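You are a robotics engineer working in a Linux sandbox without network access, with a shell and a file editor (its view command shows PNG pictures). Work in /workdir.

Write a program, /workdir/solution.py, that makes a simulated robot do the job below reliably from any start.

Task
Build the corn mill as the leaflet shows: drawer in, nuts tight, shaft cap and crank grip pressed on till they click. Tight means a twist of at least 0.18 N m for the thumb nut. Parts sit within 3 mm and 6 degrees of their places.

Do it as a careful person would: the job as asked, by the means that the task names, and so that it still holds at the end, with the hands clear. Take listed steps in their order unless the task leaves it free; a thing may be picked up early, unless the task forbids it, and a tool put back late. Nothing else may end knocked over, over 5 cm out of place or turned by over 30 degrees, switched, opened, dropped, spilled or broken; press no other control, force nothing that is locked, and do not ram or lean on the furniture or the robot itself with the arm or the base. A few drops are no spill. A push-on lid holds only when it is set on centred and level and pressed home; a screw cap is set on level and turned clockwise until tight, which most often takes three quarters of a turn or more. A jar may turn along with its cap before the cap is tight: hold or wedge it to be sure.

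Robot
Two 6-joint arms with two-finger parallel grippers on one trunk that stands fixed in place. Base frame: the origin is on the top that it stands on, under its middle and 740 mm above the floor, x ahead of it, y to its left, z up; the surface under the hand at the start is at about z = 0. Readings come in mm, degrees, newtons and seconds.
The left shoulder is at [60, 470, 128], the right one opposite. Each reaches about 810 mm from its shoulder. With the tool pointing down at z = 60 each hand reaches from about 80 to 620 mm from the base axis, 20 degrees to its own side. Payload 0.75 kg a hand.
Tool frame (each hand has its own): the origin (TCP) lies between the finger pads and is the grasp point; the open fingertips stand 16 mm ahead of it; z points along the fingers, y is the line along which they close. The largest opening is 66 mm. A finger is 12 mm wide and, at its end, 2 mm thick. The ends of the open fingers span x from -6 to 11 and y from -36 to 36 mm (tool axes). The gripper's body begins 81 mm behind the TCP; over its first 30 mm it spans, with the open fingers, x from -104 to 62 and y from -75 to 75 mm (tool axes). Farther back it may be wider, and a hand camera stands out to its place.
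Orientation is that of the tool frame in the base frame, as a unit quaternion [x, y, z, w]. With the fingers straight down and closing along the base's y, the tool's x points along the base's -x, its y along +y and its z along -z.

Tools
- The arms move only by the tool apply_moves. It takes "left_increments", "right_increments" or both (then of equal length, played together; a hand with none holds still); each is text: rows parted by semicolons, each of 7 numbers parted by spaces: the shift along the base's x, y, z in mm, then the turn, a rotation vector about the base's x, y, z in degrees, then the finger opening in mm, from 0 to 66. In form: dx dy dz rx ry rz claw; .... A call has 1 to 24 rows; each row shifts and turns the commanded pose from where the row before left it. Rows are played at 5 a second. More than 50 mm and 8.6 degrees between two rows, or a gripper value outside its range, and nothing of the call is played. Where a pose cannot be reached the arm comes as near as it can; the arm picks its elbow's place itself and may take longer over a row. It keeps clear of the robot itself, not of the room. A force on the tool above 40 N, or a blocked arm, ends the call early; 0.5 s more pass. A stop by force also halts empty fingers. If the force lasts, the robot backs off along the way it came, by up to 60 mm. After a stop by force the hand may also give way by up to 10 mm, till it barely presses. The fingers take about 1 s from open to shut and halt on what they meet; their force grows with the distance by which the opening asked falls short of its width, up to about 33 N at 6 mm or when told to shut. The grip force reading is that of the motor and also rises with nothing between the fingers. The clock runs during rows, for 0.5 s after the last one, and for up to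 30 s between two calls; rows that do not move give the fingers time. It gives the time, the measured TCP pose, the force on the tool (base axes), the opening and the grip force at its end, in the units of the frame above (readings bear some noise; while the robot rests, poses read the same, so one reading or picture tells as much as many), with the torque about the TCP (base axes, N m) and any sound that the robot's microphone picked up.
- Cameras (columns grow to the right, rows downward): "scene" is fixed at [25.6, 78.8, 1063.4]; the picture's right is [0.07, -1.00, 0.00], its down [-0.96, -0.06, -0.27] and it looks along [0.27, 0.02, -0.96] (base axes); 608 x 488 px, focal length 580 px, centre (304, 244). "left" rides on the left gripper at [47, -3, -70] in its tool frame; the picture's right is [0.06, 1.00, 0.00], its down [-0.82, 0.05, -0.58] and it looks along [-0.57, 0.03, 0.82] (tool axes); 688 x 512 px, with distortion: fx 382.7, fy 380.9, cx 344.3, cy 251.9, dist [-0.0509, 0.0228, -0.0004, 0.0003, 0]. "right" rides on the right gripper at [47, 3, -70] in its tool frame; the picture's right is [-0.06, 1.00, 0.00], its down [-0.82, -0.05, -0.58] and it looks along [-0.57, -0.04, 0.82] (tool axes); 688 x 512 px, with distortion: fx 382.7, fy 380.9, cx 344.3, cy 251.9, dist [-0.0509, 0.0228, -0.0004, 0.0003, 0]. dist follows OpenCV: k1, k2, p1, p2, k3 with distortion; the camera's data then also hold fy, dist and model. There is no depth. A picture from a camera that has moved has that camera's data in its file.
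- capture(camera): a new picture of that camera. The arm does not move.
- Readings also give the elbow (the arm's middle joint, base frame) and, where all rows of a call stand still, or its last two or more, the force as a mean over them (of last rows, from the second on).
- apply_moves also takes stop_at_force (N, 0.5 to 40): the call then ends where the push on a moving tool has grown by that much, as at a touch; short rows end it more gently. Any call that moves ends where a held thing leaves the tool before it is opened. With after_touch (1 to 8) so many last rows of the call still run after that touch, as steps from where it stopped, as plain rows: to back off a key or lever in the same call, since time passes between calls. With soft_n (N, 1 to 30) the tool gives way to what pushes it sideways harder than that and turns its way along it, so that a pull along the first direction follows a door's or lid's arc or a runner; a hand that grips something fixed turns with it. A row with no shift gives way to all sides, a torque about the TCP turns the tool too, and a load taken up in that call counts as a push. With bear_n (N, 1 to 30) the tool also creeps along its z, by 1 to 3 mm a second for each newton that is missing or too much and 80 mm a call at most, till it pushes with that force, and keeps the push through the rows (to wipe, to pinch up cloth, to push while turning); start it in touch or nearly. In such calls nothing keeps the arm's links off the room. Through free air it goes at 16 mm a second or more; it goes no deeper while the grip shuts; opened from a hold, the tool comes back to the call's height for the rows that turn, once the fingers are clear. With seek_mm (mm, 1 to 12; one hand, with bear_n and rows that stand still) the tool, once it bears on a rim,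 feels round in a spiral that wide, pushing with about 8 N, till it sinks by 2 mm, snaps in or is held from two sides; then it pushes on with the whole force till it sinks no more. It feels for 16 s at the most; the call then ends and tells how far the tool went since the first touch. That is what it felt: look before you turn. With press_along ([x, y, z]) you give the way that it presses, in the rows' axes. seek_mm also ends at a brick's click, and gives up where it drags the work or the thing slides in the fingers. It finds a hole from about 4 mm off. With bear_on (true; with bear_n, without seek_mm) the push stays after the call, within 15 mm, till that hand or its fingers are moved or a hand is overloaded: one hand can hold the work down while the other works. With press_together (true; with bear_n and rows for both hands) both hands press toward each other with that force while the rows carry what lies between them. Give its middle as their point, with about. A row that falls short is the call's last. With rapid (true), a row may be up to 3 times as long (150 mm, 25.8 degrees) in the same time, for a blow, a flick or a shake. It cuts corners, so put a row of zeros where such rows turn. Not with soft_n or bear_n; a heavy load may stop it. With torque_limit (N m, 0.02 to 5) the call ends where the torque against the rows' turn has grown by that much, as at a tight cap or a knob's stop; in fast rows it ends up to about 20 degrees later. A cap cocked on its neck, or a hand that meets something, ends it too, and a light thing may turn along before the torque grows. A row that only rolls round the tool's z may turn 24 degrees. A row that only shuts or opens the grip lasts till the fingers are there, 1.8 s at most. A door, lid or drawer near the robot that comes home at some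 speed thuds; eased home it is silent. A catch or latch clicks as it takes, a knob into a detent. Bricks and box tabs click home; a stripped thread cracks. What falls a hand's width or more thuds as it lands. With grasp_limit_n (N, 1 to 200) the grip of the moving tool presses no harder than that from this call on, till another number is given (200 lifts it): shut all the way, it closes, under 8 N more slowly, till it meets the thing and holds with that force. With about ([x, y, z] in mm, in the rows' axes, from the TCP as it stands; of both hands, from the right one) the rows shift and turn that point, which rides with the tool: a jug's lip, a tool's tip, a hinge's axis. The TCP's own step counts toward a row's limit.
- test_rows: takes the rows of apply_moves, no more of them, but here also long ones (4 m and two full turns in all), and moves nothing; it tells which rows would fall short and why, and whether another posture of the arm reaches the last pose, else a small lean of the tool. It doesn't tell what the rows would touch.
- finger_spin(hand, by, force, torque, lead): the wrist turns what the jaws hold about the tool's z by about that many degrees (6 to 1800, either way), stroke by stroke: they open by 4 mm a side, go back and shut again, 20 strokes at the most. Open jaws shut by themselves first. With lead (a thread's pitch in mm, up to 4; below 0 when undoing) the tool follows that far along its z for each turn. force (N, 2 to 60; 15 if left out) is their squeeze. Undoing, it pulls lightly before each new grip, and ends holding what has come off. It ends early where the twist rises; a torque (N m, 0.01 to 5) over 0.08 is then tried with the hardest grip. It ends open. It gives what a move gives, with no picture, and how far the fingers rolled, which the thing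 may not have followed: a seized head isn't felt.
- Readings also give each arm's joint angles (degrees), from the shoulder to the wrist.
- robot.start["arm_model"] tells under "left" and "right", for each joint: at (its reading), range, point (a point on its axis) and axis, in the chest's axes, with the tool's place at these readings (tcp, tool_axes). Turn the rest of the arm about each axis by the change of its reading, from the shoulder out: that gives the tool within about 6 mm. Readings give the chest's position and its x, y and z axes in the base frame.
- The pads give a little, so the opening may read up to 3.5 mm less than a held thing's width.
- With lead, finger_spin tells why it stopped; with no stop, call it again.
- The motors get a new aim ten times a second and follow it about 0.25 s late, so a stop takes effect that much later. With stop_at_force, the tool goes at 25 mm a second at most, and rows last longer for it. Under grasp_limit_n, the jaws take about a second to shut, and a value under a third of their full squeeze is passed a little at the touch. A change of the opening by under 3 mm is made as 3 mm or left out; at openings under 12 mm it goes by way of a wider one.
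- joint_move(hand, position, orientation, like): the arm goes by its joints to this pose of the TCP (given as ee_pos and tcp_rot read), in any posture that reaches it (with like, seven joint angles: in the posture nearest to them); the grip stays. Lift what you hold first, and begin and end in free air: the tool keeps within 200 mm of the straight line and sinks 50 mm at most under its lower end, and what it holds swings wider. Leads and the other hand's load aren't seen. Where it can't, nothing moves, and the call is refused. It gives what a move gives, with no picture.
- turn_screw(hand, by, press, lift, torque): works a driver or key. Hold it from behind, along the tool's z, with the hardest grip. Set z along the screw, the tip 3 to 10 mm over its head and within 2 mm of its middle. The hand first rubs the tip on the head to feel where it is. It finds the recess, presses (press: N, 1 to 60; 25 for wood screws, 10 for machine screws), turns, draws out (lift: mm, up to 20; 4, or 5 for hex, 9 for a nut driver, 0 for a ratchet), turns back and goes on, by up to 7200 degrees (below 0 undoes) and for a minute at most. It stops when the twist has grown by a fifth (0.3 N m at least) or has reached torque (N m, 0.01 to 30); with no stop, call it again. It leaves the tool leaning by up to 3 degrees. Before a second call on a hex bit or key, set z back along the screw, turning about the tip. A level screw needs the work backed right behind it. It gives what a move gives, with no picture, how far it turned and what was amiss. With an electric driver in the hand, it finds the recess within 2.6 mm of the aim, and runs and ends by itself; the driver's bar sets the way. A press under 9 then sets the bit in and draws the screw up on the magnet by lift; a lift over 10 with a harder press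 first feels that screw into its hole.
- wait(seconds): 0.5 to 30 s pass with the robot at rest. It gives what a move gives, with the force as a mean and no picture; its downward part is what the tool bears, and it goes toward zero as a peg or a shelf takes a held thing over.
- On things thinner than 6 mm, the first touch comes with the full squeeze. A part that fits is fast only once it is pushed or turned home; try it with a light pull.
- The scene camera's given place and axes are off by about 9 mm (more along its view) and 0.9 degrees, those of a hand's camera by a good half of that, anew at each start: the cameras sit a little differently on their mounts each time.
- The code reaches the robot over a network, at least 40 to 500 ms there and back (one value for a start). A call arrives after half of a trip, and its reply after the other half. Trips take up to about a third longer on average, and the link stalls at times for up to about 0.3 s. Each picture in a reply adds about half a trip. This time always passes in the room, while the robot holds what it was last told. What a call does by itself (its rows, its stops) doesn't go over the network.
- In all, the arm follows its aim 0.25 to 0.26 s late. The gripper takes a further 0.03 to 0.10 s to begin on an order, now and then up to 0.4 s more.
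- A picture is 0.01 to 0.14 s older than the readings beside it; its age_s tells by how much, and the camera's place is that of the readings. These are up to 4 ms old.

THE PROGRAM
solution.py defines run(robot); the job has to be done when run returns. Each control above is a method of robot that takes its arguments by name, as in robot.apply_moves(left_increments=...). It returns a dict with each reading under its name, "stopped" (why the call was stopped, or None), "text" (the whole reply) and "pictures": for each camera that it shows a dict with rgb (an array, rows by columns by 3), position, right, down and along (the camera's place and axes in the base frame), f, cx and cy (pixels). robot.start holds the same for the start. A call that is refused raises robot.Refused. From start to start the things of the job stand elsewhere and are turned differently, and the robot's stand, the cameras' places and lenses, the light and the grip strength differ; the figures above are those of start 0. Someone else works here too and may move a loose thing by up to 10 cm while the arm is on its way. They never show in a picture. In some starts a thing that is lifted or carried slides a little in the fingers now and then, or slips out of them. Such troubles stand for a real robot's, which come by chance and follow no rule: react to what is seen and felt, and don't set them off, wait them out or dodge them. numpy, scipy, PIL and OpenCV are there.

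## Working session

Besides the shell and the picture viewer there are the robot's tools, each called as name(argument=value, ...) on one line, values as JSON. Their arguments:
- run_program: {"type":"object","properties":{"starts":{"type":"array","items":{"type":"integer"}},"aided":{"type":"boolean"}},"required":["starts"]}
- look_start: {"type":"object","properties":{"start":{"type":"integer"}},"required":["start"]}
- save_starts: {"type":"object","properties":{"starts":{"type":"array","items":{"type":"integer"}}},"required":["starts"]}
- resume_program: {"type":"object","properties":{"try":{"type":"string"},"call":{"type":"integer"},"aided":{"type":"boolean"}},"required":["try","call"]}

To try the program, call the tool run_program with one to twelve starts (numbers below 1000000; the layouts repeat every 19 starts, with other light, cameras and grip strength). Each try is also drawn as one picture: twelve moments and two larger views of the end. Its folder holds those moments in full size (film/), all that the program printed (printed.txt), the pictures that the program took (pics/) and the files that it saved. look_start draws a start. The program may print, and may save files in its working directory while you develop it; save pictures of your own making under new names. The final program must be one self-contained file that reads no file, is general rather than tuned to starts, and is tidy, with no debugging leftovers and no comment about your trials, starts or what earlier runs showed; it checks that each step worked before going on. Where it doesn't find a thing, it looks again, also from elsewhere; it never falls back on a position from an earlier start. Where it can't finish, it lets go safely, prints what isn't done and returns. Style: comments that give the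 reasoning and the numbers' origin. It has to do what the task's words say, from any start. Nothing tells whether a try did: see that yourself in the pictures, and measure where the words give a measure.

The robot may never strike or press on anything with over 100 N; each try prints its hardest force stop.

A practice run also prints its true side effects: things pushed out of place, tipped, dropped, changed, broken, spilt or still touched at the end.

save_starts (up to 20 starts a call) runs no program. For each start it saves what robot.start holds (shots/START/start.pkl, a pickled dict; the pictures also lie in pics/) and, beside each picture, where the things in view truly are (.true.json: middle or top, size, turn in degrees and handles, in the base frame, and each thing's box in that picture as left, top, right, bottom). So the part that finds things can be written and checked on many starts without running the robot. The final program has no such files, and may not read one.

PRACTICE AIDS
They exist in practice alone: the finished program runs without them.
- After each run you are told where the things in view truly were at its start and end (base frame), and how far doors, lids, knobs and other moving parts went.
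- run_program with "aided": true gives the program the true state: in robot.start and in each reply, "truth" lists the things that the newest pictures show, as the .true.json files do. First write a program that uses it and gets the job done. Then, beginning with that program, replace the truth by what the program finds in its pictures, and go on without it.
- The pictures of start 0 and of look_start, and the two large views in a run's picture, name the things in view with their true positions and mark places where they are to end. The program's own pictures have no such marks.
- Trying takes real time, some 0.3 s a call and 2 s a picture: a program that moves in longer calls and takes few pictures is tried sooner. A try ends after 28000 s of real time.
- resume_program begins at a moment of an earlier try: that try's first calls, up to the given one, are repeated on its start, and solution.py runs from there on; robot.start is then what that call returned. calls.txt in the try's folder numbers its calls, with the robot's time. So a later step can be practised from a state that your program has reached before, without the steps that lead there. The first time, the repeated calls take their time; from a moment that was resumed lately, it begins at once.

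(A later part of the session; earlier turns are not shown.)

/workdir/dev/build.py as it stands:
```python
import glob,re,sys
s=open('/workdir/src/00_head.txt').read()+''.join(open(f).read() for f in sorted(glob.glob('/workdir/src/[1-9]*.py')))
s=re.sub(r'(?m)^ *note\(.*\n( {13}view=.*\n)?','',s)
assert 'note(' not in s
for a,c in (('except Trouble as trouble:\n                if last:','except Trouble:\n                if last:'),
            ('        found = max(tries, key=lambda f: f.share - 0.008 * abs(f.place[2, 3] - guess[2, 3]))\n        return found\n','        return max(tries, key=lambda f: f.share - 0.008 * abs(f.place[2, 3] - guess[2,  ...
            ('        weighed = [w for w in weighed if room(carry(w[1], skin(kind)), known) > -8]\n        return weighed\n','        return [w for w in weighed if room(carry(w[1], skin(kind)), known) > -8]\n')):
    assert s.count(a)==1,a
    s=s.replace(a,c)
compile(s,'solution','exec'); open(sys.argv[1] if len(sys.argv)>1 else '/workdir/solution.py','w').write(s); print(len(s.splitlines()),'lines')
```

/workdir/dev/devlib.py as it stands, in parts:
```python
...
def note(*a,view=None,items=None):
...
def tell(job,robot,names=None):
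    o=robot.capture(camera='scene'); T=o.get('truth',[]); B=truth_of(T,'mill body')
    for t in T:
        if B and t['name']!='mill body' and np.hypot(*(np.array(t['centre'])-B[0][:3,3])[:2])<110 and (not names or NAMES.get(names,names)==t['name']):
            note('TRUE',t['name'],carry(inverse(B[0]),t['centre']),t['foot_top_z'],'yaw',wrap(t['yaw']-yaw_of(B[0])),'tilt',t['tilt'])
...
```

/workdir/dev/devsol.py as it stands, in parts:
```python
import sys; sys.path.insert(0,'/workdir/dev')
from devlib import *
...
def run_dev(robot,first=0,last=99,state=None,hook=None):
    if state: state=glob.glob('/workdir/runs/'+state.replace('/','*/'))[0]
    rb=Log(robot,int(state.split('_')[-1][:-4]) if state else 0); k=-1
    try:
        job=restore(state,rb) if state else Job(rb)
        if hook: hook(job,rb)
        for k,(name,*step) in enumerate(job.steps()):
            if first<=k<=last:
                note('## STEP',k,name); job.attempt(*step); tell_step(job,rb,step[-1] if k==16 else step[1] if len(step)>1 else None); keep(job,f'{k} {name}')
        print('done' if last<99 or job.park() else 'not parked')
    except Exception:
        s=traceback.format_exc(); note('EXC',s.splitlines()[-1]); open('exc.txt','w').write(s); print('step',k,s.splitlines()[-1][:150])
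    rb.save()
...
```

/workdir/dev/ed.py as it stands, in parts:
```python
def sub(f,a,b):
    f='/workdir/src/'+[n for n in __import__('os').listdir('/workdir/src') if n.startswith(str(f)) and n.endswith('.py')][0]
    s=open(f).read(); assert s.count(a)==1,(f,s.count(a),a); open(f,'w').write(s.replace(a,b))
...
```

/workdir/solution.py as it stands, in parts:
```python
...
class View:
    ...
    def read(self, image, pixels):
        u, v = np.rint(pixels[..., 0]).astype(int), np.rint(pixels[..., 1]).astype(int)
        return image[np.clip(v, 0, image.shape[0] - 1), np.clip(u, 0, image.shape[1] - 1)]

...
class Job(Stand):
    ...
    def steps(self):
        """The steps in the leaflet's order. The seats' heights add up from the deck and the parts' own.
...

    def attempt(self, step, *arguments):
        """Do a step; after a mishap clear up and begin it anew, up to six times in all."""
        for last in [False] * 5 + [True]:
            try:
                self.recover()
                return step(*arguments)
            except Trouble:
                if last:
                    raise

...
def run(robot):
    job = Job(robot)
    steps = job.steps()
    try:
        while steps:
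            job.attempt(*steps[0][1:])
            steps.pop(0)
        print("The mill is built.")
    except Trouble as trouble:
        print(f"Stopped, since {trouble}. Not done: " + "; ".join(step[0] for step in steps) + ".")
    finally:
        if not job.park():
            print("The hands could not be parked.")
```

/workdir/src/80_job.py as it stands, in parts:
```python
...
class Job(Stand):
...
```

```bash
cd /workdir; sed -n 175,191p src/78_hands.py; cat > /tmp/fix2.py <<'EOF'
import sys; sys.path.insert(0,'/workdir/dev')
from ed import *
sub(80,'''    def attempt(self, step, *arguments):''','''    def attempt(self, name, step, *arguments):''')
sub(80,'''                if last:
                    raise
''','''                if last:
                    raise
                print(f"Trying again to {name}, since {trouble}.")
''')
sub(90,'job.attempt(*steps[0][1:])','job.attempt(*steps[0])')
EOF
python3 /tmp/fix2.py; sed -i 's/job.attempt(\*step);/job.attempt(name,*step);/' dev/devsol.py
python3 - <<'EOF'
s=open('/workdir/dev/build.py').read()
s=s.replace("""(('except Trouble as trouble:\\n                if last:','except Trouble:\\n                if last:'),
            (""","((")
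open('/workdir/dev/build.py','w').write(s)
EOF
python3 dev/build.py; python3 dev/unused.py solution.py | head -3; grep -n "attempt" solution.py; grep -n "raise Trouble" solution.py | cut -c1-150 | awk -F'Trouble' '{print $2}' | tr '\n' ' '
```

```text
    def hand_over(self, thing):
        """The right hand stands a part on the table where the left hand can take it."""
        blocks = self.blocks(thing)
        points, costs = self.spots(self.mill.at, self.blocks(thing, self.mill))
        for k in np.argsort(costs)[:24:3]:
            places = [upright(*points[k], yaw) for yaw in range(0, 360, 15)]
            places = [T for T in places if room(carry(T, skin(thing.kind)), blocks) > 15 and (
                thing.kind.round or all(self.left.joints_for(T @ hold) is not None for hold in thing.kind.holds))]
            try:
                hold, place = self.choose(self.right, thing, places, 35)
                self.choose(self.left, Thing(thing.kind, place), [place], 0)
            except Trouble:
                continue
            self.pick(self.right, thing, hold)
            return self.put(self.right, place)
        raise Trouble(f"there is no place to hand over the {thing.kind.name}")

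2708 lines
unused arg blocks rays 229
longest 120 >130: 0 >120: 0
['    """The places where a picture best shows a shape: its edges are tried, in each of the poses,', '            # Its knob may be hidden, so it is also tried about its last place.', '        kind, tried = thing.kind, []', '            if merit < -0.12 or len(tried) > 1:', '            if any(np.linalg.norm(point - other) < 25 for other in tried):', '            tried.append(point)']
2672:    def attempt(self, name, step, *arguments):
2701:            job.attempt(*steps[0])
(f"the robot refused a move: {refusal}") from refusal (f"the {thing.kind.name} slipped out of the {self.hand} hand") (f"the {self.hand} hand cannot reach {np.round(goal[:3, 3])}") (f"the {self.hand} hand was stopped: {stopped}") (f"the {arm.hand} hand has no free way to {np.round(goal[:3, 3])}") ("the mill is not where it was") (f"the {view.arm.held.kind.name} is not seen between the fingers") ("the mill's body is not to be seen") ("these are not found on the table: " + ", ".join(missing)) ("the two hands do not agree on the mill's place") (f"no tray is seen before the {arm.hand} hand") (f"the {arm.hand} hand finds no way to take the {kind.name}") (f"the fingers closed to {closed:.1f} mm on the {thing.kind.name}") (f"the {kind.name} is no longer where it was") (f"there is no place to hand over the {thing.kind.name}") (f"the {thing.kind.name} cannot be taken where it is") (f"the {kind.name} is no longer where it lay") ("there is no free place for the mill") ("the mill's body is out of reach") ("the fingers did not close on the mill's post") ("the mill is not seen after sliding it") (f"the {thing.kind.name} cannot be stood up") ("the left hand cannot get in front of the drawer") ("the mill's front cannot be looked at") ("the drawer has run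 against the rim of its opening") ("the drawer has not found its opening") ("the drawer does not close") ("the drawer is not seen in its opening") ("the drawer is not seen in its opening") (f"the {arm.held.kind.name} does not go over its pin") (f"the {thing.kind.name} is not seen on its seat") ("the fingers did not close on the thumb nut") ("the thumb nut turns without getting tight") ("the crank does not drop on the shaft's hexagon") ("the crank sticks on the shaft") ("the crank is not seen on the shaft") (f"nothing bears against the {thing.kind.name}") (f"the {thing.kind.name} is held up above its seat") (f"the {thing.kind.name} does not snap on") (f"the {thing.kind.name} is not seen on its pin") ("the fingers did not close on the crank grip") ("the crank does not stay at its angle") 
```

```bash
cd /workdir; cp solution.py /tmp/final_candidate_045.py; cp -r src /tmp/src_backup_045; python3 -c "import ast;ast.parse(open('solution.py').read());print('ok')"; grep -c "open(\|note(" solution.py
```

```text
ok
0
```

run_program(starts=[107,108,109,110,111,112,113,114,115,116,117,118])

```text
start 107: the program ran to its end; ended at 1877 s after 1170 calls; force stops 0; side effects: none; picture: runs/045_start107/film.png
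truly, at the start (base frame, mm): mill body middle [368.0, 143.0, 92.0], turned 175.0 degrees; meal drawer middle [429.0, 430.0, 29.0], turned -90.0 degrees; burr spring middle [265.0, -145.0, 11.0], turned -86.0 degrees; burr shaft middle [475.0, -131.0, 67.0], turned -86.0 degrees; ring burr middle [479.0, -193.0, 24.0], turned -86.0 degrees; hopper middle [285.0, 435.0, 36.0], turned -90.0 degrees; brass pillar middle [346.0, -74.0, 43.0], turned -86.0 degrees; brass pillar middle [405.0, -70.0, 43.0], turned -86.0 degrees; mill bridge middle [420.0, 320.0, 10.0], turned -90.0 degrees; shaft collar middle [470.0, -66.0, 15.0], turned -86.0 degrees; crank middle [372.0, -204.0, 16.0], turned -86.0 degrees; thumb nut middle [330.0, -141.0, 12.0], turned -86.0 degrees; thumb nut middle [395.0, -136.0, 12.0], turned -86.0 degrees; crank grip middle [271.0, -79.0, 23.0], turned -86.0 degrees; shaft cap middle [275.0, 330.0, 13.0], turned -90.0 degrees; mill burr tray middle [375.0, -138.0, 10.0], turned -86.0 degrees
truly, at the end (base frame, mm): mill body middle [231.0, 156.0, 92.0], turned -166.0 degrees; meal drawer middle [227.0, 178.0, 38.0], turned -166.0 degrees; burr shaft middle [229.0, 160.0, 153.0], turned 15.0 degrees; hopper middle [229.0, 159.0, 118.0], turned -32.0 degrees; brass pillar middle [287.0, 173.0, 115.0], turned -144.0 degrees; brass pillar middle [174.0, 146.0, 115.0], turned 37.0 degrees; mill bridge middle [229.0, 160.0, 160.0], turned -76.0 degrees; shaft collar middle [229.0, 160.0, 177.0], turned 11.0 degrees; crank middle [191.0, 170.0, 198.0], turned -105.0 degrees; thumb nut middle [286.0, 173.0, 174.0], turned -140.0 degrees; thumb nut middle [174.0, 146.0, 174.0], turned 43.0 degrees; crank grip middle [151.0, 180.0, 210.0], turned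 18.0 degrees; shaft cap middle [227.0, 160.0, 215.0], turned -119.0 degrees; mill drawer tray middle [370.0, 390.0, 6.0], turned -90.0 degrees; dishcloth middle [323.0, -470.0, 18.0], its own corners [[313.0, -383.0, 3.0], [255.0, -506.0, 1.0], [365.0, -566.0, 1.0], [408.0, -356.0, 1.0]], 29% lying open; mill burr tray middle [375.0, -138.0, 10.0], turned -86.0 degrees
Trying again to set the crank on, since the crank is no longer where it was.
Trying again to set the crank on, since the crank does not drop on the shaft's hexagon.
The mill is built.

start 108: the program ran to its end; ended at 1929 s after 1222 calls; force stops 0; side effects: none; picture: runs/045_start108/film.png
truly, at the start (base frame, mm): mill body middle [402.0, 126.0, 92.0], turned -34.0 degrees; meal drawer middle [429.0, 430.0, 29.0], turned -90.0 degrees; burr spring middle [258.0, -134.0, 11.0], turned -92.0 degrees; burr shaft middle [468.0, -141.0, 67.0], turned -92.0 degrees; ring burr middle [466.0, -203.0, 24.0], turned -92.0 degrees; hopper middle [269.0, 438.0, 36.0], turned 12.0 degrees; brass pillar middle [345.0, -72.0, 43.0], turned -92.0 degrees; brass pillar middle [405.0, -74.0, 43.0], turned -92.0 degrees; mill bridge middle [420.0, 320.0, 10.0], turned -90.0 degrees; shaft collar middle [470.0, -76.0, 15.0], turned -92.0 degrees; crank middle [359.0, -204.0, 16.0], turned -92.0 degrees; thumb nut middle [323.0, -136.0, 12.0], turned -92.0 degrees; thumb nut middle [388.0, -138.0, 12.0], turned -92.0 degrees; crank grip middle [270.0, -70.0, 23.0], turned -92.0 degrees; shaft cap middle [275.0, 330.0, 13.0], turned -90.0 degrees; mill burr tray middle [368.0, -138.0, 10.0], turned -92.0 degrees
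truly, at the end (base frame, mm): mill body middle [268.0, 156.0, 92.0], turned -58.0 degrees; meal drawer middle [251.0, 144.0, 38.0], turned -59.0 degrees; burr shaft middle [266.0, 154.0, 153.0], turned 2.0 degrees; ring burr middle [265.0, 155.0, 96.0], turned 2.0 degrees; hopper middle [265.0, 155.0, 118.0], turned -154.0 degrees; brass pillar middle [235.0, 203.0, 115.0], turned -36.0 degrees; brass pillar middle [296.0, 105.0, 115.0], turned 129.0 degrees; mill bridge middle [267.0, 154.0, 160.0], turned -148.0 degrees; shaft collar middle [266.0, 154.0, 177.0], turned -13.0 degrees; crank middle [268.0, 116.0, 199.0], turned 2.0 degrees; thumb nut middle [235.0, 203.0, 174.0], turned -52.0 degrees; thumb nut middle [296.0, 105.0, 174.0], turned 115.0 degrees; crank grip middle [270.0, 75.0, 211.0], turned 109.0 degrees; shaft cap middle [266.0, 153.0, 215.0], turned -117.0 degrees; dishcloth middle [323.0, -470.0, 18.0], its own corners [[313.0, -383.0, 3.0], [255.0, -506.0, 1.0], [365.0, -566.0, 1.0], [408.0, -356.0, 1.0]], 29% lying open; mill drawer tray middle [370.0, 390.0, 6.0], turned -90.0 degrees
Trying again to put the drawer in, since the drawer is no longer where it was.
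The mill is built.

start 109: the program ran to its end; ended at 2382 s after 1472 calls; force stops 0; side effects: none; picture: runs/045_start109/film.png
truly, at the start (base frame, mm): mill body middle [435.0, 102.0, 92.0], turned 2.0 degrees; meal drawer middle [429.0, 430.0, 29.0], turned -90.0 degrees; burr spring middle [259.0, -118.0, 11.0], turned -91.0 degrees; burr shaft middle [469.0, -122.0, 67.0], turned -91.0 degrees; ring burr middle [468.0, -184.0, 24.0], turned -91.0 degrees; hopper middle [263.0, 455.0, 36.0], turned 50.0 degrees; brass pillar middle [345.0, -55.0, 43.0], turned -91.0 degrees; brass pillar middle [405.0, -56.0, 43.0], turned -91.0 degrees; mill bridge middle [420.0, 320.0, 10.0], turned -90.0 degrees; shaft collar middle [470.0, -57.0, 15.0], turned -91.0 degrees; crank middle [361.0, -186.0, 16.0], turned -91.0 degrees; thumb nut middle [324.0, -119.0, 12.0], turned -91.0 degrees; thumb nut middle [389.0, -120.0, 12.0], turned -91.0 degrees; crank grip middle [270.0, -54.0, 23.0], turned -91.0 degrees; shaft cap middle [275.0, 330.0, 13.0], turned -90.0 degrees; mill burr tray middle [369.0, -120.0, 10.0], turned -91.0 degrees
truly, at the end (base frame, mm): mill body middle [181.0, 179.0, 92.0], turned -12.0 degrees; meal drawer middle [179.0, 158.0, 38.0], turned -12.0 degrees; burr shaft middle [181.0, 176.0, 153.0], turned -13.0 degrees; hopper middle [182.0, 177.0, 118.0], turned 157.0 degrees; brass pillar middle [124.0, 189.0, 115.0], turned 10.0 degrees; brass pillar middle [237.0, 164.0, 115.0], turned -149.0 degrees; mill bridge middle [181.0, 177.0, 160.0], turned -102.0 degrees; shaft collar middle [181.0, 176.0, 177.0], turned 37.0 degrees; crank middle [210.0, 150.0, 199.0], turned 47.0 degrees; thumb nut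 middle [124.0, 188.0, 174.0], turned -24.0 degrees; thumb nut middle [237.0, 164.0, 174.0], turned -171.0 degrees; crank grip middle [240.0, 123.0, 211.0], turned -178.0 degrees; shaft cap middle [182.0, 176.0, 215.0], turned -133.0 degrees; dishcloth middle [322.0, -471.0, 18.0], its own corners [[313.0, -383.0, 3.0], [255.0, -506.0, 1.0], [365.0, -566.0, 1.0], [408.0, -357.0, 1.0]], 29% lying open; mill drawer tray middle [370.0, 390.0, 6.0], turned -90.0 degrees; mill burr tray middle [369.0, -120.0, 10.0], turned -91.0 degrees
Trying again to tighten the second nut, since the thumb nut slipped out of the left hand.
Trying again to tighten the second nut, since the thumb nut slipped out of the right hand.
The mill is built.

start 110: the program ran to its end; ended at 2485 s after 1342 calls; force stops 0; side effects: none; picture: runs/045_start110/film.png
truly, at the start (base frame, mm): mill body middle [351.0, 164.0, 92.0], turned 18.0 degrees; meal drawer middle [429.0, 430.0, 29.0], turned -90.0 degrees; burr spring middle [265.0, -137.0, 11.0], turned -88.0 degrees; burr shaft middle [475.0, -131.0, 67.0], turned -88.0 degrees; ring burr middle [477.0, -193.0, 24.0], turned -88.0 degrees; hopper middle [256.0, 432.0, 36.0], turned -64.0 degrees; brass pillar middle [348.0, -69.0, 43.0], turned -88.0 degrees; brass pillar middle [408.0, -68.0, 43.0], turned -88.0 degrees; mill bridge middle [420.0, 320.0, 10.0], turned -90.0 degrees; shaft collar middle [473.0, -66.0, 15.0], turned -88.0 degrees; crank middle [369.0, -200.0, 16.0], turned -88.0 degrees; thumb nut middle [330.0, -135.0, 12.0], turned -88.0 degrees; thumb nut middle [395.0, -133.0, 12.0], turned -88.0 degrees; crank grip middle [273.0, -72.0, 23.0], turned -88.0 degrees; shaft cap middle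 [275.0, 330.0, 13.0], turned -90.0 degrees; mill burr tray middle [375.0, -134.0, 10.0], turned -88.0 degrees
truly, at the end (base frame, mm): mill body middle [188.0, 206.0, 92.0], turned -8.0 degrees; meal drawer middle [183.0, 185.0, 38.0], turned -8.0 degrees; burr shaft middle [187.0, 203.0, 153.0], turned -7.0 degrees; hopper middle [186.0, 205.0, 118.0], turned -25.0 degrees; brass pillar middle [129.0, 211.0, 115.0], turned 14.0 degrees; brass pillar middle [244.0, 195.0, 115.0], turned -139.0 degrees; mill bridge middle [187.0, 203.0, 160.0], turned -98.0 degrees; shaft collar middle [187.0, 203.0, 177.0], turned -60.0 degrees; crank middle [217.0, 180.0, 199.0], turned 53.0 degrees; thumb nut middle [130.0, 211.0, 174.0], turned 7.0 degrees; thumb nut middle [245.0, 195.0, 174.0], turned -169.0 degrees; crank grip middle [250.0, 155.0, 212.0], turned -170.0 degrees; shaft cap middle [187.0, 202.0, 215.0], turned -123.0 degrees; mill drawer tray middle [370.0, 390.0, 6.0], turned -90.0 degrees; dishcloth middle [322.0, -471.0, 18.0], its own corners [[313.0, -383.0, 3.0], [255.0, -506.0, 1.0], [365.0, -566.0, 1.0], [408.0, -357.0, 1.0]], 29% lying open; mill burr tray middle [375.0, -134.0, 10.0], turned -88.0 degrees
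Trying again to put the drawer in, since the drawer has run against the rim of its opening.
Trying again to put the drawer in, since the mill is not where it was.
Trying again to put the drawer in, since the drawer has run against the rim of its opening.
Trying again to put the drawer in, since the mill is not where it was.
Trying again to put the drawer in, since the drawer is no longer where it was.
Trying again to set the spring on, since the spring is no longer where it was.
The mill is built.

start 111: the program ran to its end; ended at 2081 s after 1322 calls; force stops 0; side effects: none; picture: runs/045_start111/film.png
truly, at the start (base frame, mm): mill body middle [356.0, 119.0, 92.0], turned 108.0 degrees; meal drawer middle [425.0, 442.0, 29.0], turned -90.0 degrees; burr spring middle [265.0, -133.0, 11.0], turned -87.0 degrees; burr shaft middle [474.0, -121.0, 67.0], turned -87.0 degrees; ring burr middle [478.0, -183.0, 24.0], turned -87.0 degrees; hopper middle [281.0, 447.0, 36.0], turned -90.0 degrees; brass pillar middle [346.0, -63.0, 43.0], turned -87.0 degrees; brass pillar middle [406.0, -60.0, 43.0], turned -87.0 degrees; mill bridge middle [416.0, 332.0, 10.0], turned -90.0 degrees; shaft collar middle [471.0, -56.0, 15.0], turned -87.0 degrees; crank middle [371.0, -193.0, 16.0], turned -87.0 degrees; thumb nut middle [330.0, -129.0, 12.0], turned -87.0 degrees; thumb nut middle [395.0, -126.0, 12.0], turned -87.0 degrees; crank grip middle [271.0, -68.0, 23.0], turned -87.0 degrees; mill burr tray middle [375.0, -127.0, 10.0], turned -87.0 degrees; mill drawer tray middle [366.0, 402.0, 6.0], turned -90.0 degrees
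truly, at the end (base frame, mm): mill body middle [252.0, 147.0, 92.0], turned -172.0 degrees; meal drawer middle [249.0, 169.0, 38.0], turned -173.0 degrees; ring burr middle [252.0, 150.0, 96.0], turned 30.0 degrees; hopper middle [251.0, 150.0, 118.0], turned 51.0 degrees; brass pillar middle [309.0, 158.0, 115.0], turned -150.0 degrees; brass pillar middle [194.0, 142.0, 115.0], turned 57.0 degrees; mill bridge middle [252.0, 150.0, 160.0], turned -82.0 degrees; shaft collar middle [252.0, 150.0, 177.0], turned -22.0 degrees; crank middle [217.0, 165.0, 199.0], turned -113.0 degrees; thumb nut middle [309.0, 158.0, 174.0], turned 159.0 degrees; thumb nut middle [194.0, 142.0, 174.0], turned 45.0 degrees; crank grip middle [179.0, 180.0, 212.0], turned -33.0 degrees; shaft cap middle [252.0, 150.0, 215.0], turned -125.0 degrees; dishcloth middle [323.0, -470.0, 18.0], its own corners [[313.0, -383.0, 3.0], [255.0, -506.0, 1.0], [365.0, -566.0, 1.0], [408.0, -356.0, 1.0]], 29% lying open; mill drawer tray middle [366.0, 402.0, 6.0], turned -90.0 degrees; mill burr tray middle [374.0, -128.0, 10.0], turned -86.0 degrees
Trying again to put the drawer in, since the drawer has run against the rim of its opening.
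Trying again to set the second pillar on, since the pillar slipped out of the right hand.
Trying again to tighten the second nut, since the thumb nut slipped out of the left hand.
The mill is built.

start 112: the program ran to its end; ended at 2079 s after 1188 calls; force stops 8, the hardest at 40 N; side effects: none; picture: runs/045_start112/film.png
truly, at the start (base frame, mm): mill body middle [358.0, -14.0, 92.0], turned -98.0 degrees; meal drawer middle [379.0, 330.0, 29.0], turned -90.0 degrees; burr spring middle [212.0, -246.0, 11.0], turned -90.0 degrees; burr shaft middle [422.0, -247.0, 67.0], turned -90.0 degrees; ring burr middle [422.0, -309.0, 24.0], turned -90.0 degrees; hopper middle [232.0, 366.0, 36.0], turned -105.0 degrees; brass pillar middle [297.0, -181.0, 43.0], turned -90.0 degrees; brass pillar middle [357.0, -181.0, 43.0], turned -90.0 degrees; mill bridge middle [370.0, 220.0, 10.0], turned -90.0 degrees; shaft collar middle [422.0, -182.0, 15.0], turned -90.0 degrees; crank middle [314.0, -312.0, 16.0], turned -90.0 degrees; thumb nut middle [277.0, -246.0, 12.0], turned -90.0 degrees; thumb nut middle [342.0, -246.0, 12.0], turned -90.0 degrees; crank grip middle [222.0, -181.0, 23.0], turned -90.0 degrees; shaft cap middle [225.0, 230.0, 13.0], turned -90.0 degrees; mill burr tray middle [322.0, -246.0, 10.0], turned -90.0 degrees
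truly, at the end (base frame, mm): mill body middle [131.0, 99.0, 92.0], turned -107.0 degrees; meal drawer middle [111.0, 104.0, 38.0], turned -107.0 degrees; burr shaft middle [128.0, 99.0, 153.0], turned -46.0 degrees; ring burr middle [128.0, 100.0, 96.0], turned -58.0 degrees; hopper middle [129.0, 100.0, 118.0], turned -47.0 degrees; brass pillar middle [145.0, 155.0, 115.0], turned -130.0 degrees; brass pillar middle [112.0, 45.0, 115.0], turned 35.0 degrees; mill bridge middle [128.0, 100.0, 160.0], turned 163.0 degrees; shaft collar middle [127.0, 99.0, 177.0], turned -104.0 degrees; crank middle [100.0, 73.0, 199.0], turned -46.0 degrees; thumb nut middle [112.0, 45.0, 174.0], turned 30.0 degrees; thumb nut middle [145.0, 156.0, 174.0], turned -118.0 degrees; crank grip middle [71.0, 44.0, 211.0], turned 13.0 degrees; shaft cap middle [127.0, 99.0, 215.0], turned -104.0 degrees; mill drawer tray middle [320.0, 291.0, 6.0], turned -90.0 degrees; mill burr tray middle [321.0, -247.0, 10.0], turned -90.0 degrees
Trying again to set the spring on, since the spring is no longer where it was.
The mill is built.

start 113: the program ran to its end; ended at 2438 s after 1263 calls; force stops 0; side effects: none; picture: runs/045_start113/film.png
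truly, at the start (base frame, mm): mill body middle [337.0, 127.0, 92.0], turned -178.0 degrees; meal drawer middle [423.0, 423.0, 29.0], turned -88.0 degrees; burr spring middle [260.0, -130.0, 11.0], turned -90.0 degrees; burr shaft middle [470.0, -130.0, 67.0], turned -90.0 degrees; ring burr middle [470.0, -192.0, 24.0], turned -90.0 degrees; hopper middle [252.0, 448.0, 36.0], turned 73.0 degrees; brass pillar middle [345.0, -65.0, 43.0], turned -90.0 degrees; brass pillar middle [405.0, -65.0, 43.0], turned -90.0 degrees; mill bridge middle [417.0, 312.0, 10.0], turned -88.0 degrees; shaft collar middle [470.0, -65.0, 15.0], turned -90.0 degrees; crank middle [363.0, -196.0, 16.0], turned -90.0 degrees; thumb nut middle [325.0, -130.0, 12.0], turned -90.0 degrees; thumb nut middle [390.0, -130.0, 12.0], turned -90.0 degrees; crank grip middle [270.0, -65.0, 23.0], turned -90.0 degrees; shaft cap middle [271.0, 318.0, 13.0], turned -88.0 degrees; mill burr tray middle [370.0, -130.0, 10.0], turned -90.0 degrees
truly, at the end (base frame, mm): mill body middle [242.0, 149.0, 92.0], turned -173.0 degrees; meal drawer middle [241.0, 169.0, 38.0], turned -173.0 degrees; burr shaft middle [241.0, 153.0, 153.0], turned -52.0 degrees; hopper middle [240.0, 151.0, 118.0], turned -146.0 degrees; brass pillar middle [299.0, 158.0, 115.0], turned 164.0 degrees; brass pillar middle [183.0, 144.0, 115.0], turned 30.0 degrees; mill bridge middle [240.0, 152.0, 160.0], turned -83.0 degrees; shaft collar middle [240.0, 153.0, 177.0], turned -6.0 degrees; crank middle [205.0, 168.0, 199.0], turned -112.0 degrees; thumb nut middle [299.0, 159.0, 174.0], turned -155.0 degrees; thumb nut middle [184.0, 145.0, 174.0], turned 33.0 degrees; crank grip middle [167.0, 184.0, 211.0],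 turned 9.0 degrees; shaft cap middle [239.0, 154.0, 215.0], turned -110.0 degrees; mill drawer tray middle [365.0, 381.0, 6.0], turned -88.0 degrees; dishcloth middle [323.0, -470.0, 18.0], its own corners [[313.0, -383.0, 3.0], [255.0, -506.0, 1.0], [365.0, -566.0, 1.0], [408.0, -356.0, 1.0]], 29% lying open; mill burr tray middle [369.0, -131.0, 10.0], turned -90.0 degrees
The mill is built.

start 114: the program ran to its end; ended at 1642 s after 1114 calls; force stops 0; side effects: none; picture: runs/045_start114/film.png
truly, at the start (base frame, mm): mill body middle [337.0, 115.0, 92.0], turned 178.0 degrees; meal drawer middle [379.0, 380.0, 29.0], turned -90.0 degrees; burr spring middle [219.0, -166.0, 11.0], turned -85.0 degrees; burr shaft middle [428.0, -148.0, 67.0], turned -85.0 degrees; ring burr middle [434.0, -210.0, 24.0], turned -85.0 degrees; hopper middle [230.0, 366.0, 36.0], turned 150.0 degrees; brass pillar middle [298.0, -94.0, 43.0], turned -85.0 degrees; brass pillar middle [358.0, -89.0, 43.0], turned -85.0 degrees; mill bridge middle [370.0, 270.0, 10.0], turned -90.0 degrees; shaft collar middle [423.0, -84.0, 15.0], turned -85.0 degrees; crank middle [327.0, -223.0, 16.0], turned -85.0 degrees; thumb nut middle [284.0, -161.0, 12.0], turned -85.0 degrees; thumb nut middle [349.0, -155.0, 12.0], turned -85.0 degrees; crank grip middle [224.0, -101.0, 23.0], turned -85.0 degrees; shaft cap middle [225.0, 280.0, 13.0], turned -90.0 degrees; mill burr tray middle [329.0, -157.0, 10.0], turned -85.0 degrees
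truly, at the end (base frame, mm): mill body middle [123.0, 121.0, 92.0], turned -137.0 degrees; meal drawer middle [107.0, 136.0, 38.0], turned -136.0 degrees; burr shaft middle [120.0, 123.0, 153.0], turned -75.0 degrees; ring burr middle [121.0, 124.0, 96.0], turned -77.0 degrees; hopper middle [121.0, 123.0, 118.0], turned -96.0 degrees; brass pillar middle [164.0, 163.0, 115.0], turned -175.0 degrees; brass pillar middle [80.0, 84.0, 115.0], turned 21.0 degrees; mill bridge middle [121.0, 123.0, 160.0], turned 133.0 degrees; shaft collar middle [120.0, 123.0, 177.0], turned -149.0 degrees; crank middle [83.0, 113.0, 199.0], turned -75.0 degrees; thumb nut middle [163.0, 163.0, 174.0], turned -178.0 degrees; thumb nut middle [79.0, 83.0, 174.0], turned 8.0 degrees; crank grip middle [43.0, 103.0, 211.0], turned -17.0 degrees; shaft cap middle [119.0, 123.0, 215.0], turned -119.0 degrees; mill drawer tray middle [320.0, 340.0, 6.0], turned -90.0 degrees; dishcloth middle [272.0, -521.0, 18.0], its own corners [[263.0, -433.0, 3.0], [205.0, -556.0, 1.0], [315.0, -616.0, 1.0], [358.0, -407.0, 1.0]], 29% lying open
The mill is built.

start 115: the program ran to its end; ended at 1907 s after 1223 calls; force stops 0; side effects: none; picture: runs/045_start115/film.png
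truly, at the start (base frame, mm): mill body middle [378.0, 32.0, 92.0], turned 14.0 degrees; meal drawer middle [429.0, 330.0, 29.0], turned -90.0 degrees; burr spring middle [262.0, -232.0, 11.0], turned -90.0 degrees; burr shaft middle [472.0, -233.0, 67.0], turned -90.0 degrees; ring burr middle [472.0, -295.0, 24.0], turned -90.0 degrees; hopper middle [157.0, 315.0, 32.0], turned -140.0 degrees; brass pillar middle [348.0, -168.0, 43.0], turned -90.0 degrees; brass pillar middle [408.0, -168.0, 43.0], turned -90.0 degrees; mill bridge middle [420.0, 220.0, 10.0], turned -90.0 degrees; shaft collar middle [473.0, -168.0, 15.0], turned -90.0 degrees; crank middle [365.0, -299.0, 16.0], turned -90.0 degrees; thumb nut middle [327.0, -233.0, 12.0], turned -90.0 degrees; thumb nut middle [392.0, -233.0, 12.0], turned -90.0 degrees; crank grip middle [273.0, -167.0, 23.0], turned -90.0 degrees; shaft cap middle [275.0, 230.0, 13.0], turned -90.0 degrees; mill burr tray middle [372.0, -233.0, 10.0], turned -90.0 degrees
truly, at the end (base frame, mm): mill body middle [126.0, 127.0, 92.0], turned -6.0 degrees; meal drawer middle [123.0, 106.0, 38.0], turned -7.0 degrees; burr shaft middle [126.0, 124.0, 153.0], turned -67.0 degrees; ring burr middle [126.0, 124.0, 96.0], turned -49.0 degrees; hopper middle [126.0, 125.0, 118.0], turned -53.0 degrees; brass pillar middle [68.0, 130.0, 115.0], turned -29.0 degrees; brass pillar middle [183.0, 117.0, 115.0], turned 151.0 degrees; mill bridge middle [125.0, 125.0, 160.0], turned -96.0 degrees; shaft collar middle [126.0, 124.0, 177.0], turned -80.0 degrees; crank middle [156.0, 102.0, 199.0], turned 53.0 degrees; thumb nut middle [184.0, 118.0, 174.0], turned 162.0 degrees; thumb nut middle [68.0, 131.0, 174.0], turned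 9.0 degrees; crank grip middle [189.0, 77.0, 212.0], turned 114.0 degrees; shaft cap middle [126.0, 124.0, 215.0], turned -127.0 degrees; mill drawer tray middle [371.0, 294.0, 6.0], turned -91.0 degrees; mill burr tray middle [372.0, -233.0, 10.0], turned -90.0 degrees
The mill is built.

start 116: the program ran to its end; ended at 1818 s after 1078 calls; force stops 0; side effects: none; picture: runs/045_start116/film.png
truly, at the start (base frame, mm): mill body middle [351.0, 132.0, 92.0], turned -78.0 degrees; meal drawer middle [427.0, 425.0, 29.0], turned -91.0 degrees; burr spring middle [260.0, -130.0, 11.0], turned -90.0 degrees; burr shaft middle [470.0, -130.0, 67.0], turned -90.0 degrees; ring burr middle [470.0, -192.0, 24.0], turned -90.0 degrees; hopper middle [252.0, 459.0, 36.0], turned 158.0 degrees; brass pillar middle [345.0, -65.0, 43.0], turned -90.0 degrees; brass pillar middle [405.0, -65.0, 43.0], turned -90.0 degrees; mill bridge middle [415.0, 315.0, 10.0], turned -91.0 degrees; shaft collar middle [470.0, -65.0, 15.0], turned -90.0 degrees; crank middle [363.0, -196.0, 16.0], turned -90.0 degrees; thumb nut middle [325.0, -130.0, 12.0], turned -90.0 degrees; thumb nut middle [390.0, -130.0, 12.0], turned -90.0 degrees; crank grip middle [270.0, -65.0, 23.0], turned -90.0 degrees; shaft cap middle [271.0, 328.0, 13.0], turned -91.0 degrees; mill burr tray middle [370.0, -130.0, 10.0], turned -90.0 degrees
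truly, at the end (base frame, mm): mill body middle [261.0, 166.0, 92.0], turned -76.0 degrees; meal drawer middle [240.0, 162.0, 38.0], turned -76.0 degrees; burr shaft middle [257.0, 164.0, 153.0], turned -16.0 degrees; ring burr middle [258.0, 165.0, 96.0], turned 1.0 degrees; hopper middle [257.0, 165.0, 118.0], turned -156.0 degrees; brass pillar middle [243.0, 222.0, 115.0], turned -56.0 degrees; brass pillar middle [272.0, 109.0, 115.0], turned 111.0 degrees; mill bridge middle [258.0, 165.0, 160.0], turned -166.0 degrees; shaft collar middle [257.0, 164.0, 177.0], turned -29.0 degrees; crank middle [246.0, 127.0, 199.0], turned -16.0 degrees; thumb nut middle [244.0, 221.0, 174.0], turned -49.0 degrees; thumb nut middle [272.0, 109.0, 174.0], turned 101.0 degrees; crank grip middle [235.0, 88.0, 211.0], turned 106.0 degrees; shaft cap middle [256.0, 163.0, 215.0], turned -121.0 degrees; mill drawer tray middle [366.0, 386.0, 6.0], turned -91.0 degrees; dishcloth middle [322.0, -471.0, 18.0], its own corners [[313.0, -383.0, 3.0], [255.0, -506.0, 1.0], [365.0, -566.0, 1.0], [408.0, -357.0, 1.0]], 29% lying open
The mill is built.

start 117: the program ran to its end; ended at 2117 s after 1195 calls; force stops 0; side effects: none; picture: runs/045_start117/film.png
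truly, at the start (base frame, mm): mill body middle [364.0, 113.0, 92.0], turned -31.0 degrees; meal drawer middle [429.0, 430.0, 29.0], turned -90.0 degrees; burr spring middle [260.0, -130.0, 11.0], turned -90.0 degrees; burr shaft middle [470.0, -130.0, 67.0], turned -90.0 degrees; ring burr middle [470.0, -192.0, 24.0], turned -90.0 degrees; hopper middle [253.0, 457.0, 36.0], turned 120.0 degrees; brass pillar middle [345.0, -65.0, 43.0], turned -90.0 degrees; brass pillar middle [405.0, -65.0, 43.0], turned -90.0 degrees; mill bridge middle [420.0, 320.0, 10.0], turned -90.0 degrees; shaft collar middle [470.0, -65.0, 15.0], turned -90.0 degrees; crank middle [363.0, -196.0, 16.0], turned -90.0 degrees; thumb nut middle [325.0, -130.0, 12.0], turned -90.0 degrees; thumb nut middle [390.0, -130.0, 12.0], turned -90.0 degrees; crank grip middle [270.0, -65.0, 23.0], turned -90.0 degrees; shaft cap middle [275.0, 330.0, 13.0], turned -90.0 degrees; mill burr tray middle [370.0, -130.0, 10.0], turned -90.0 degrees
truly, at the end (base frame, mm): mill body middle [262.0, 156.0, 92.0], turned -40.0 degrees; meal drawer middle [248.0, 141.0, 38.0], turned -41.0 degrees; burr shaft middle [260.0, 154.0, 153.0], turned -39.0 degrees; hopper middle [259.0, 154.0, 118.0], turned -27.0 degrees; brass pillar middle [216.0, 191.0, 115.0], turned -35.0 degrees; brass pillar middle [304.0, 116.0, 115.0], turned 177.0 degrees; mill bridge middle [260.0, 154.0, 160.0], turned -131.0 degrees; shaft collar middle [260.0, 154.0, 177.0], turned 5.0 degrees; crank middle [273.0, 118.0, 199.0], turned 21.0 degrees; thumb nut middle [216.0, 191.0, 174.0], turned -8.0 degrees; thumb nut middle [304.0, 116.0, 174.0], turned -151.0 degrees; crank grip middle [288.0, 80.0, 212.0], turned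 127.0 degrees; shaft cap middle [260.0, 153.0, 215.0], turned -119.0 degrees; dishcloth middle [322.0, -471.0, 18.0], its own corners [[313.0, -383.0, 3.0], [255.0, -506.0, 1.0], [365.0, -566.0, 1.0], [408.0, -357.0, 1.0]], 29% lying open; mill drawer tray middle [370.0, 390.0, 6.0], turned -90.0 degrees; mill burr tray middle [370.0, -131.0, 10.0], turned -90.0 degrees
Trying again to tighten the second nut, since the thumb nut is no longer where it was.
The mill is built.

start 118: the program ran to its end; ended at 2136 s after 1330 calls; force stops 1, the hardest at 40 N; side effects: none; picture: runs/045_start118/film.png
truly, at the start (base frame, mm): mill body middle [433.0, -10.0, 92.0], turned 102.0 degrees; meal drawer middle [430.0, 330.0, 29.0], turned -90.0 degrees; burr spring middle [266.0, -236.0, 11.0], turned -88.0 degrees; burr shaft middle [476.0, -228.0, 67.0], turned -88.0 degrees; ring burr middle [479.0, -290.0, 24.0], turned -88.0 degrees; hopper middle [154.0, 320.0, 32.0], turned 138.0 degrees; brass pillar middle [349.0, -168.0, 43.0], turned -88.0 degrees; brass pillar middle [409.0, -166.0, 43.0], turned -88.0 degrees; mill bridge middle [420.0, 220.0, 10.0], turned -90.0 degrees; shaft collar middle [474.0, -163.0, 15.0], turned -88.0 degrees; crank middle [371.0, -298.0, 16.0], turned -88.0 degrees; thumb nut middle [331.0, -234.0, 12.0], turned -88.0 degrees; thumb nut middle [396.0, -231.0, 12.0], turned -88.0 degrees; crank grip middle [274.0, -171.0, 23.0], turned -88.0 degrees; shaft cap middle [275.0, 230.0, 13.0], turned -90.0 degrees; mill burr tray middle [376.0, -232.0, 10.0], turned -88.0 degrees
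truly, at the end (base frame, mm): mill body middle [111.0, 148.0, 92.0], turned -179.0 degrees; meal drawer middle [109.0, 169.0, 38.0], turned -179.0 degrees; burr shaft middle [110.0, 152.0, 153.0], turned -58.0 degrees; hopper middle [111.0, 151.0, 118.0], turned -59.0 degrees; brass pillar middle [168.0, 153.0, 115.0], turned 157.0 degrees; brass pillar middle [53.0, 149.0, 115.0], turned -22.0 degrees; mill bridge middle [110.0, 151.0, 160.0], turned -89.0 degrees; shaft collar middle [109.0, 152.0, 177.0], turned -69.0 degrees; crank middle [76.0, 170.0, 199.0], turned -118.0 degrees; thumb nut middle [169.0, 153.0, 174.0], turned -150.0 degrees; thumb nut middle [53.0, 150.0, 174.0], turned -11.0 degrees; crank grip middle [39.0, 189.0, 211.0], turned -60.0 degrees; shaft cap middle [109.0, 152.0, 215.0], turned -119.0 degrees; mill drawer tray middle [370.0, 290.0, 6.0], turned -90.0 degrees; mill burr tray middle [376.0, -232.0, 10.0], turned -88.0 degrees; dishcloth middle [322.0, -571.0, 18.0], its own corners [[313.0, -483.0, 3.0], [255.0, -606.0, 1.0], [365.0, -666.0, 1.0], [408.0, -457.0, 1.0]], 29% lying open
The mill is built.
```

```bash
cd /workdir; cmp solution.py /tmp/final_candidate_045.py && cmp solution.py runs/045_start107/solution.py && echo "same file"; ls runs/045_start112 runs/045_start112/film; cat runs/045_start112/printed.txt; grep -v "apply_moves$\|capture$" runs/045_start112/calls.txt | head -20; cat src/79_stand.py | sed -n '/def drag/,$p' | head -90; grep -n "arm.move(\|\.steer(\|\.play(\|\.roll(" src/7*.py src/8*.py | cut -c1-140
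```

```text
same file
runs/045_start112:
calls.txt
film
film.png
pics
printed.txt
solution.py

runs/045_start112/film:
00_0s.png
01_55s.png
02_140s.png
03_224s.png
04_342s.png
05_528s.png
06_726s.png
07_942s.png
08_1159s.png
09_1430s.png
10_1760s.png
11_2079s.png
Trying again to set the spring on, since the spring is no longer where it was.
The mill is built.
src/79_stand.py:28:                          for a, b in zip(outline, np.roll(outline, 1, 0))])
src/79_stand.py:108:                arm.move(shifted(tool, gone * (1, 1, 0) + lead[2] * UP), 8, learn=False)
src/79_stand.py:110:            stopped = arm.move(pose(tool[:3, :3], aim + lead), 6, learn=False)
src/80_job.py:95:                arm.roll(angle, 2)
src/80_job.py:274:            arm.roll(facing - arm.q[5])
src/80_job.py:276:            arm.roll(roll - arm.q[5])
src/80_job.py:294:                arm.roll(-2, 2)
src/80_job.py:308:            stopped = arm.roll(-166 - arm.q[5], 8, torque_limit=0.12)
src/80_job.py:319:        arm.roll(facing - arm.q[5])
src/80_job.py:394:                stopped = arm.move(shifted(goal, -depth * UP), 10, learn=False)
```

View /workdir/runs/045_start112/film.png

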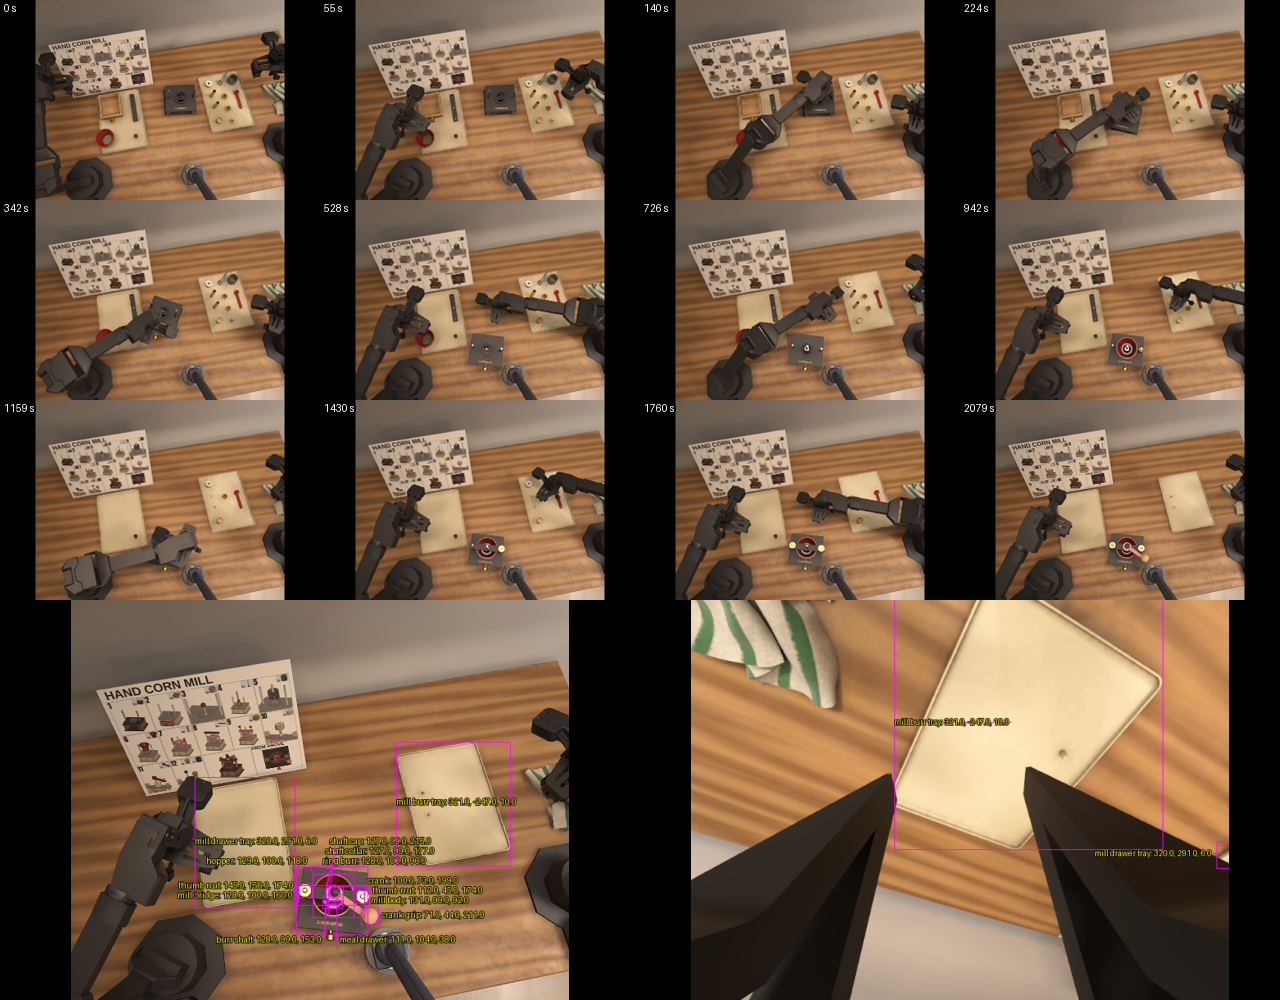

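```bash
cd /workdir; cat > solution.py <<'EOF'
import sys,os; sys.path.insert(0,'/workdir/dev')
from devsol import *
def hook(job,rb):
    real=Job.recover
    def told(self):
        if 'truth' in rb.start and self.left.held is not None: tell(self,rb)
        return real(self)
    Job.recover=told
def run(robot):
    run_dev(robot,0,2,None,hook)
EOF
sed -n 92,135p src/79_stand.py
```

```text
                    if cost < best[0] and all(self.clear(arm, T, claw, blocks) > 2.5 for T in stops):
                        best = (cost, inverse(mill.place) @ tool, x, claw)
        if best[0] == np.inf:
            raise Trouble("the mill's body is out of reach")
        return best[1:]

    def pull(self, tool, way):
        """Draw the gripped post along a way, from the pose at which it was taken."""
        arm, lead, along, stopped = self.left, np.array([0, 0, 8.0]), unit(way), True
        for _ in range(30):
            gone = arm.tool[:3, 3] - tool[:3, 3]
            left = (way - gone) @ along
            if left < 6 or gone[2] > 9 or arm.width < 3:
                break
            # The hand draws up by some 10 N, which eases the friction, and its order runs ahead.
            if stopped:
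                arm.move(shifted(tool, gone * (1, 1, 0) + lead[2] * UP), 8, learn=False)
            aim = tool[:3, 3] + along * (gone @ along + min(left, 20))
            stopped = arm.move(pose(tool[:3, :3], aim + lead), 6, learn=False)
            miss = (aim - arm.tool[:3, 3]) * (1, 1, 0)
            lead = lead + np.clip(0.6 * miss, -8, 8) * (not stopped)
            lead[2] = np.clip(lead[2] + 0.4 * (arm.force[2] + 11), 0, 18)
            note("pull", bool(stopped), left, gone[2], lead, arm.force, arm.width)
        moved = (arm.tool[:3, 3] - tool[:3, 3]) * (1, 1, 0)
        self.put_mill(shifted(self.mill.place, moved))
        arm.go(shifted(tool, moved), 10, learn=False)
        arm.relax()

    def slide_mill(self, to):
        """The body weighs some 2.5 kg, too much to lift, so it is drawn over the table."""
        arm, mill = self.left, self.mill
        grasp, post, claw = self.grasp_to_slide(to - mill.at)
        self.clear_for(arm)
        self.travel(arm, self.way_down(mill.place @ grasp)[0], claw)
        self.mill_picture(arm)
        tool, way = mill.place @ grasp, (to - mill.at) * (1, 1, 0)
        way *= min(1.0, (90 if post else 140) / np.linalg.norm(way))    # it turns as it goes, most when drawn by a rod
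        note("slide", post, way, np.array([180 - lean_of(T) for T in self.way_down(tool)]))
        self.mark = None
        try:
            for stop in self.way_down(tool)[1:]:
                arm.go(stop, 20)
            arm.settle(tool, within=1.5, tries=3)
            if not 4 < arm.grip(0) < 13:
```

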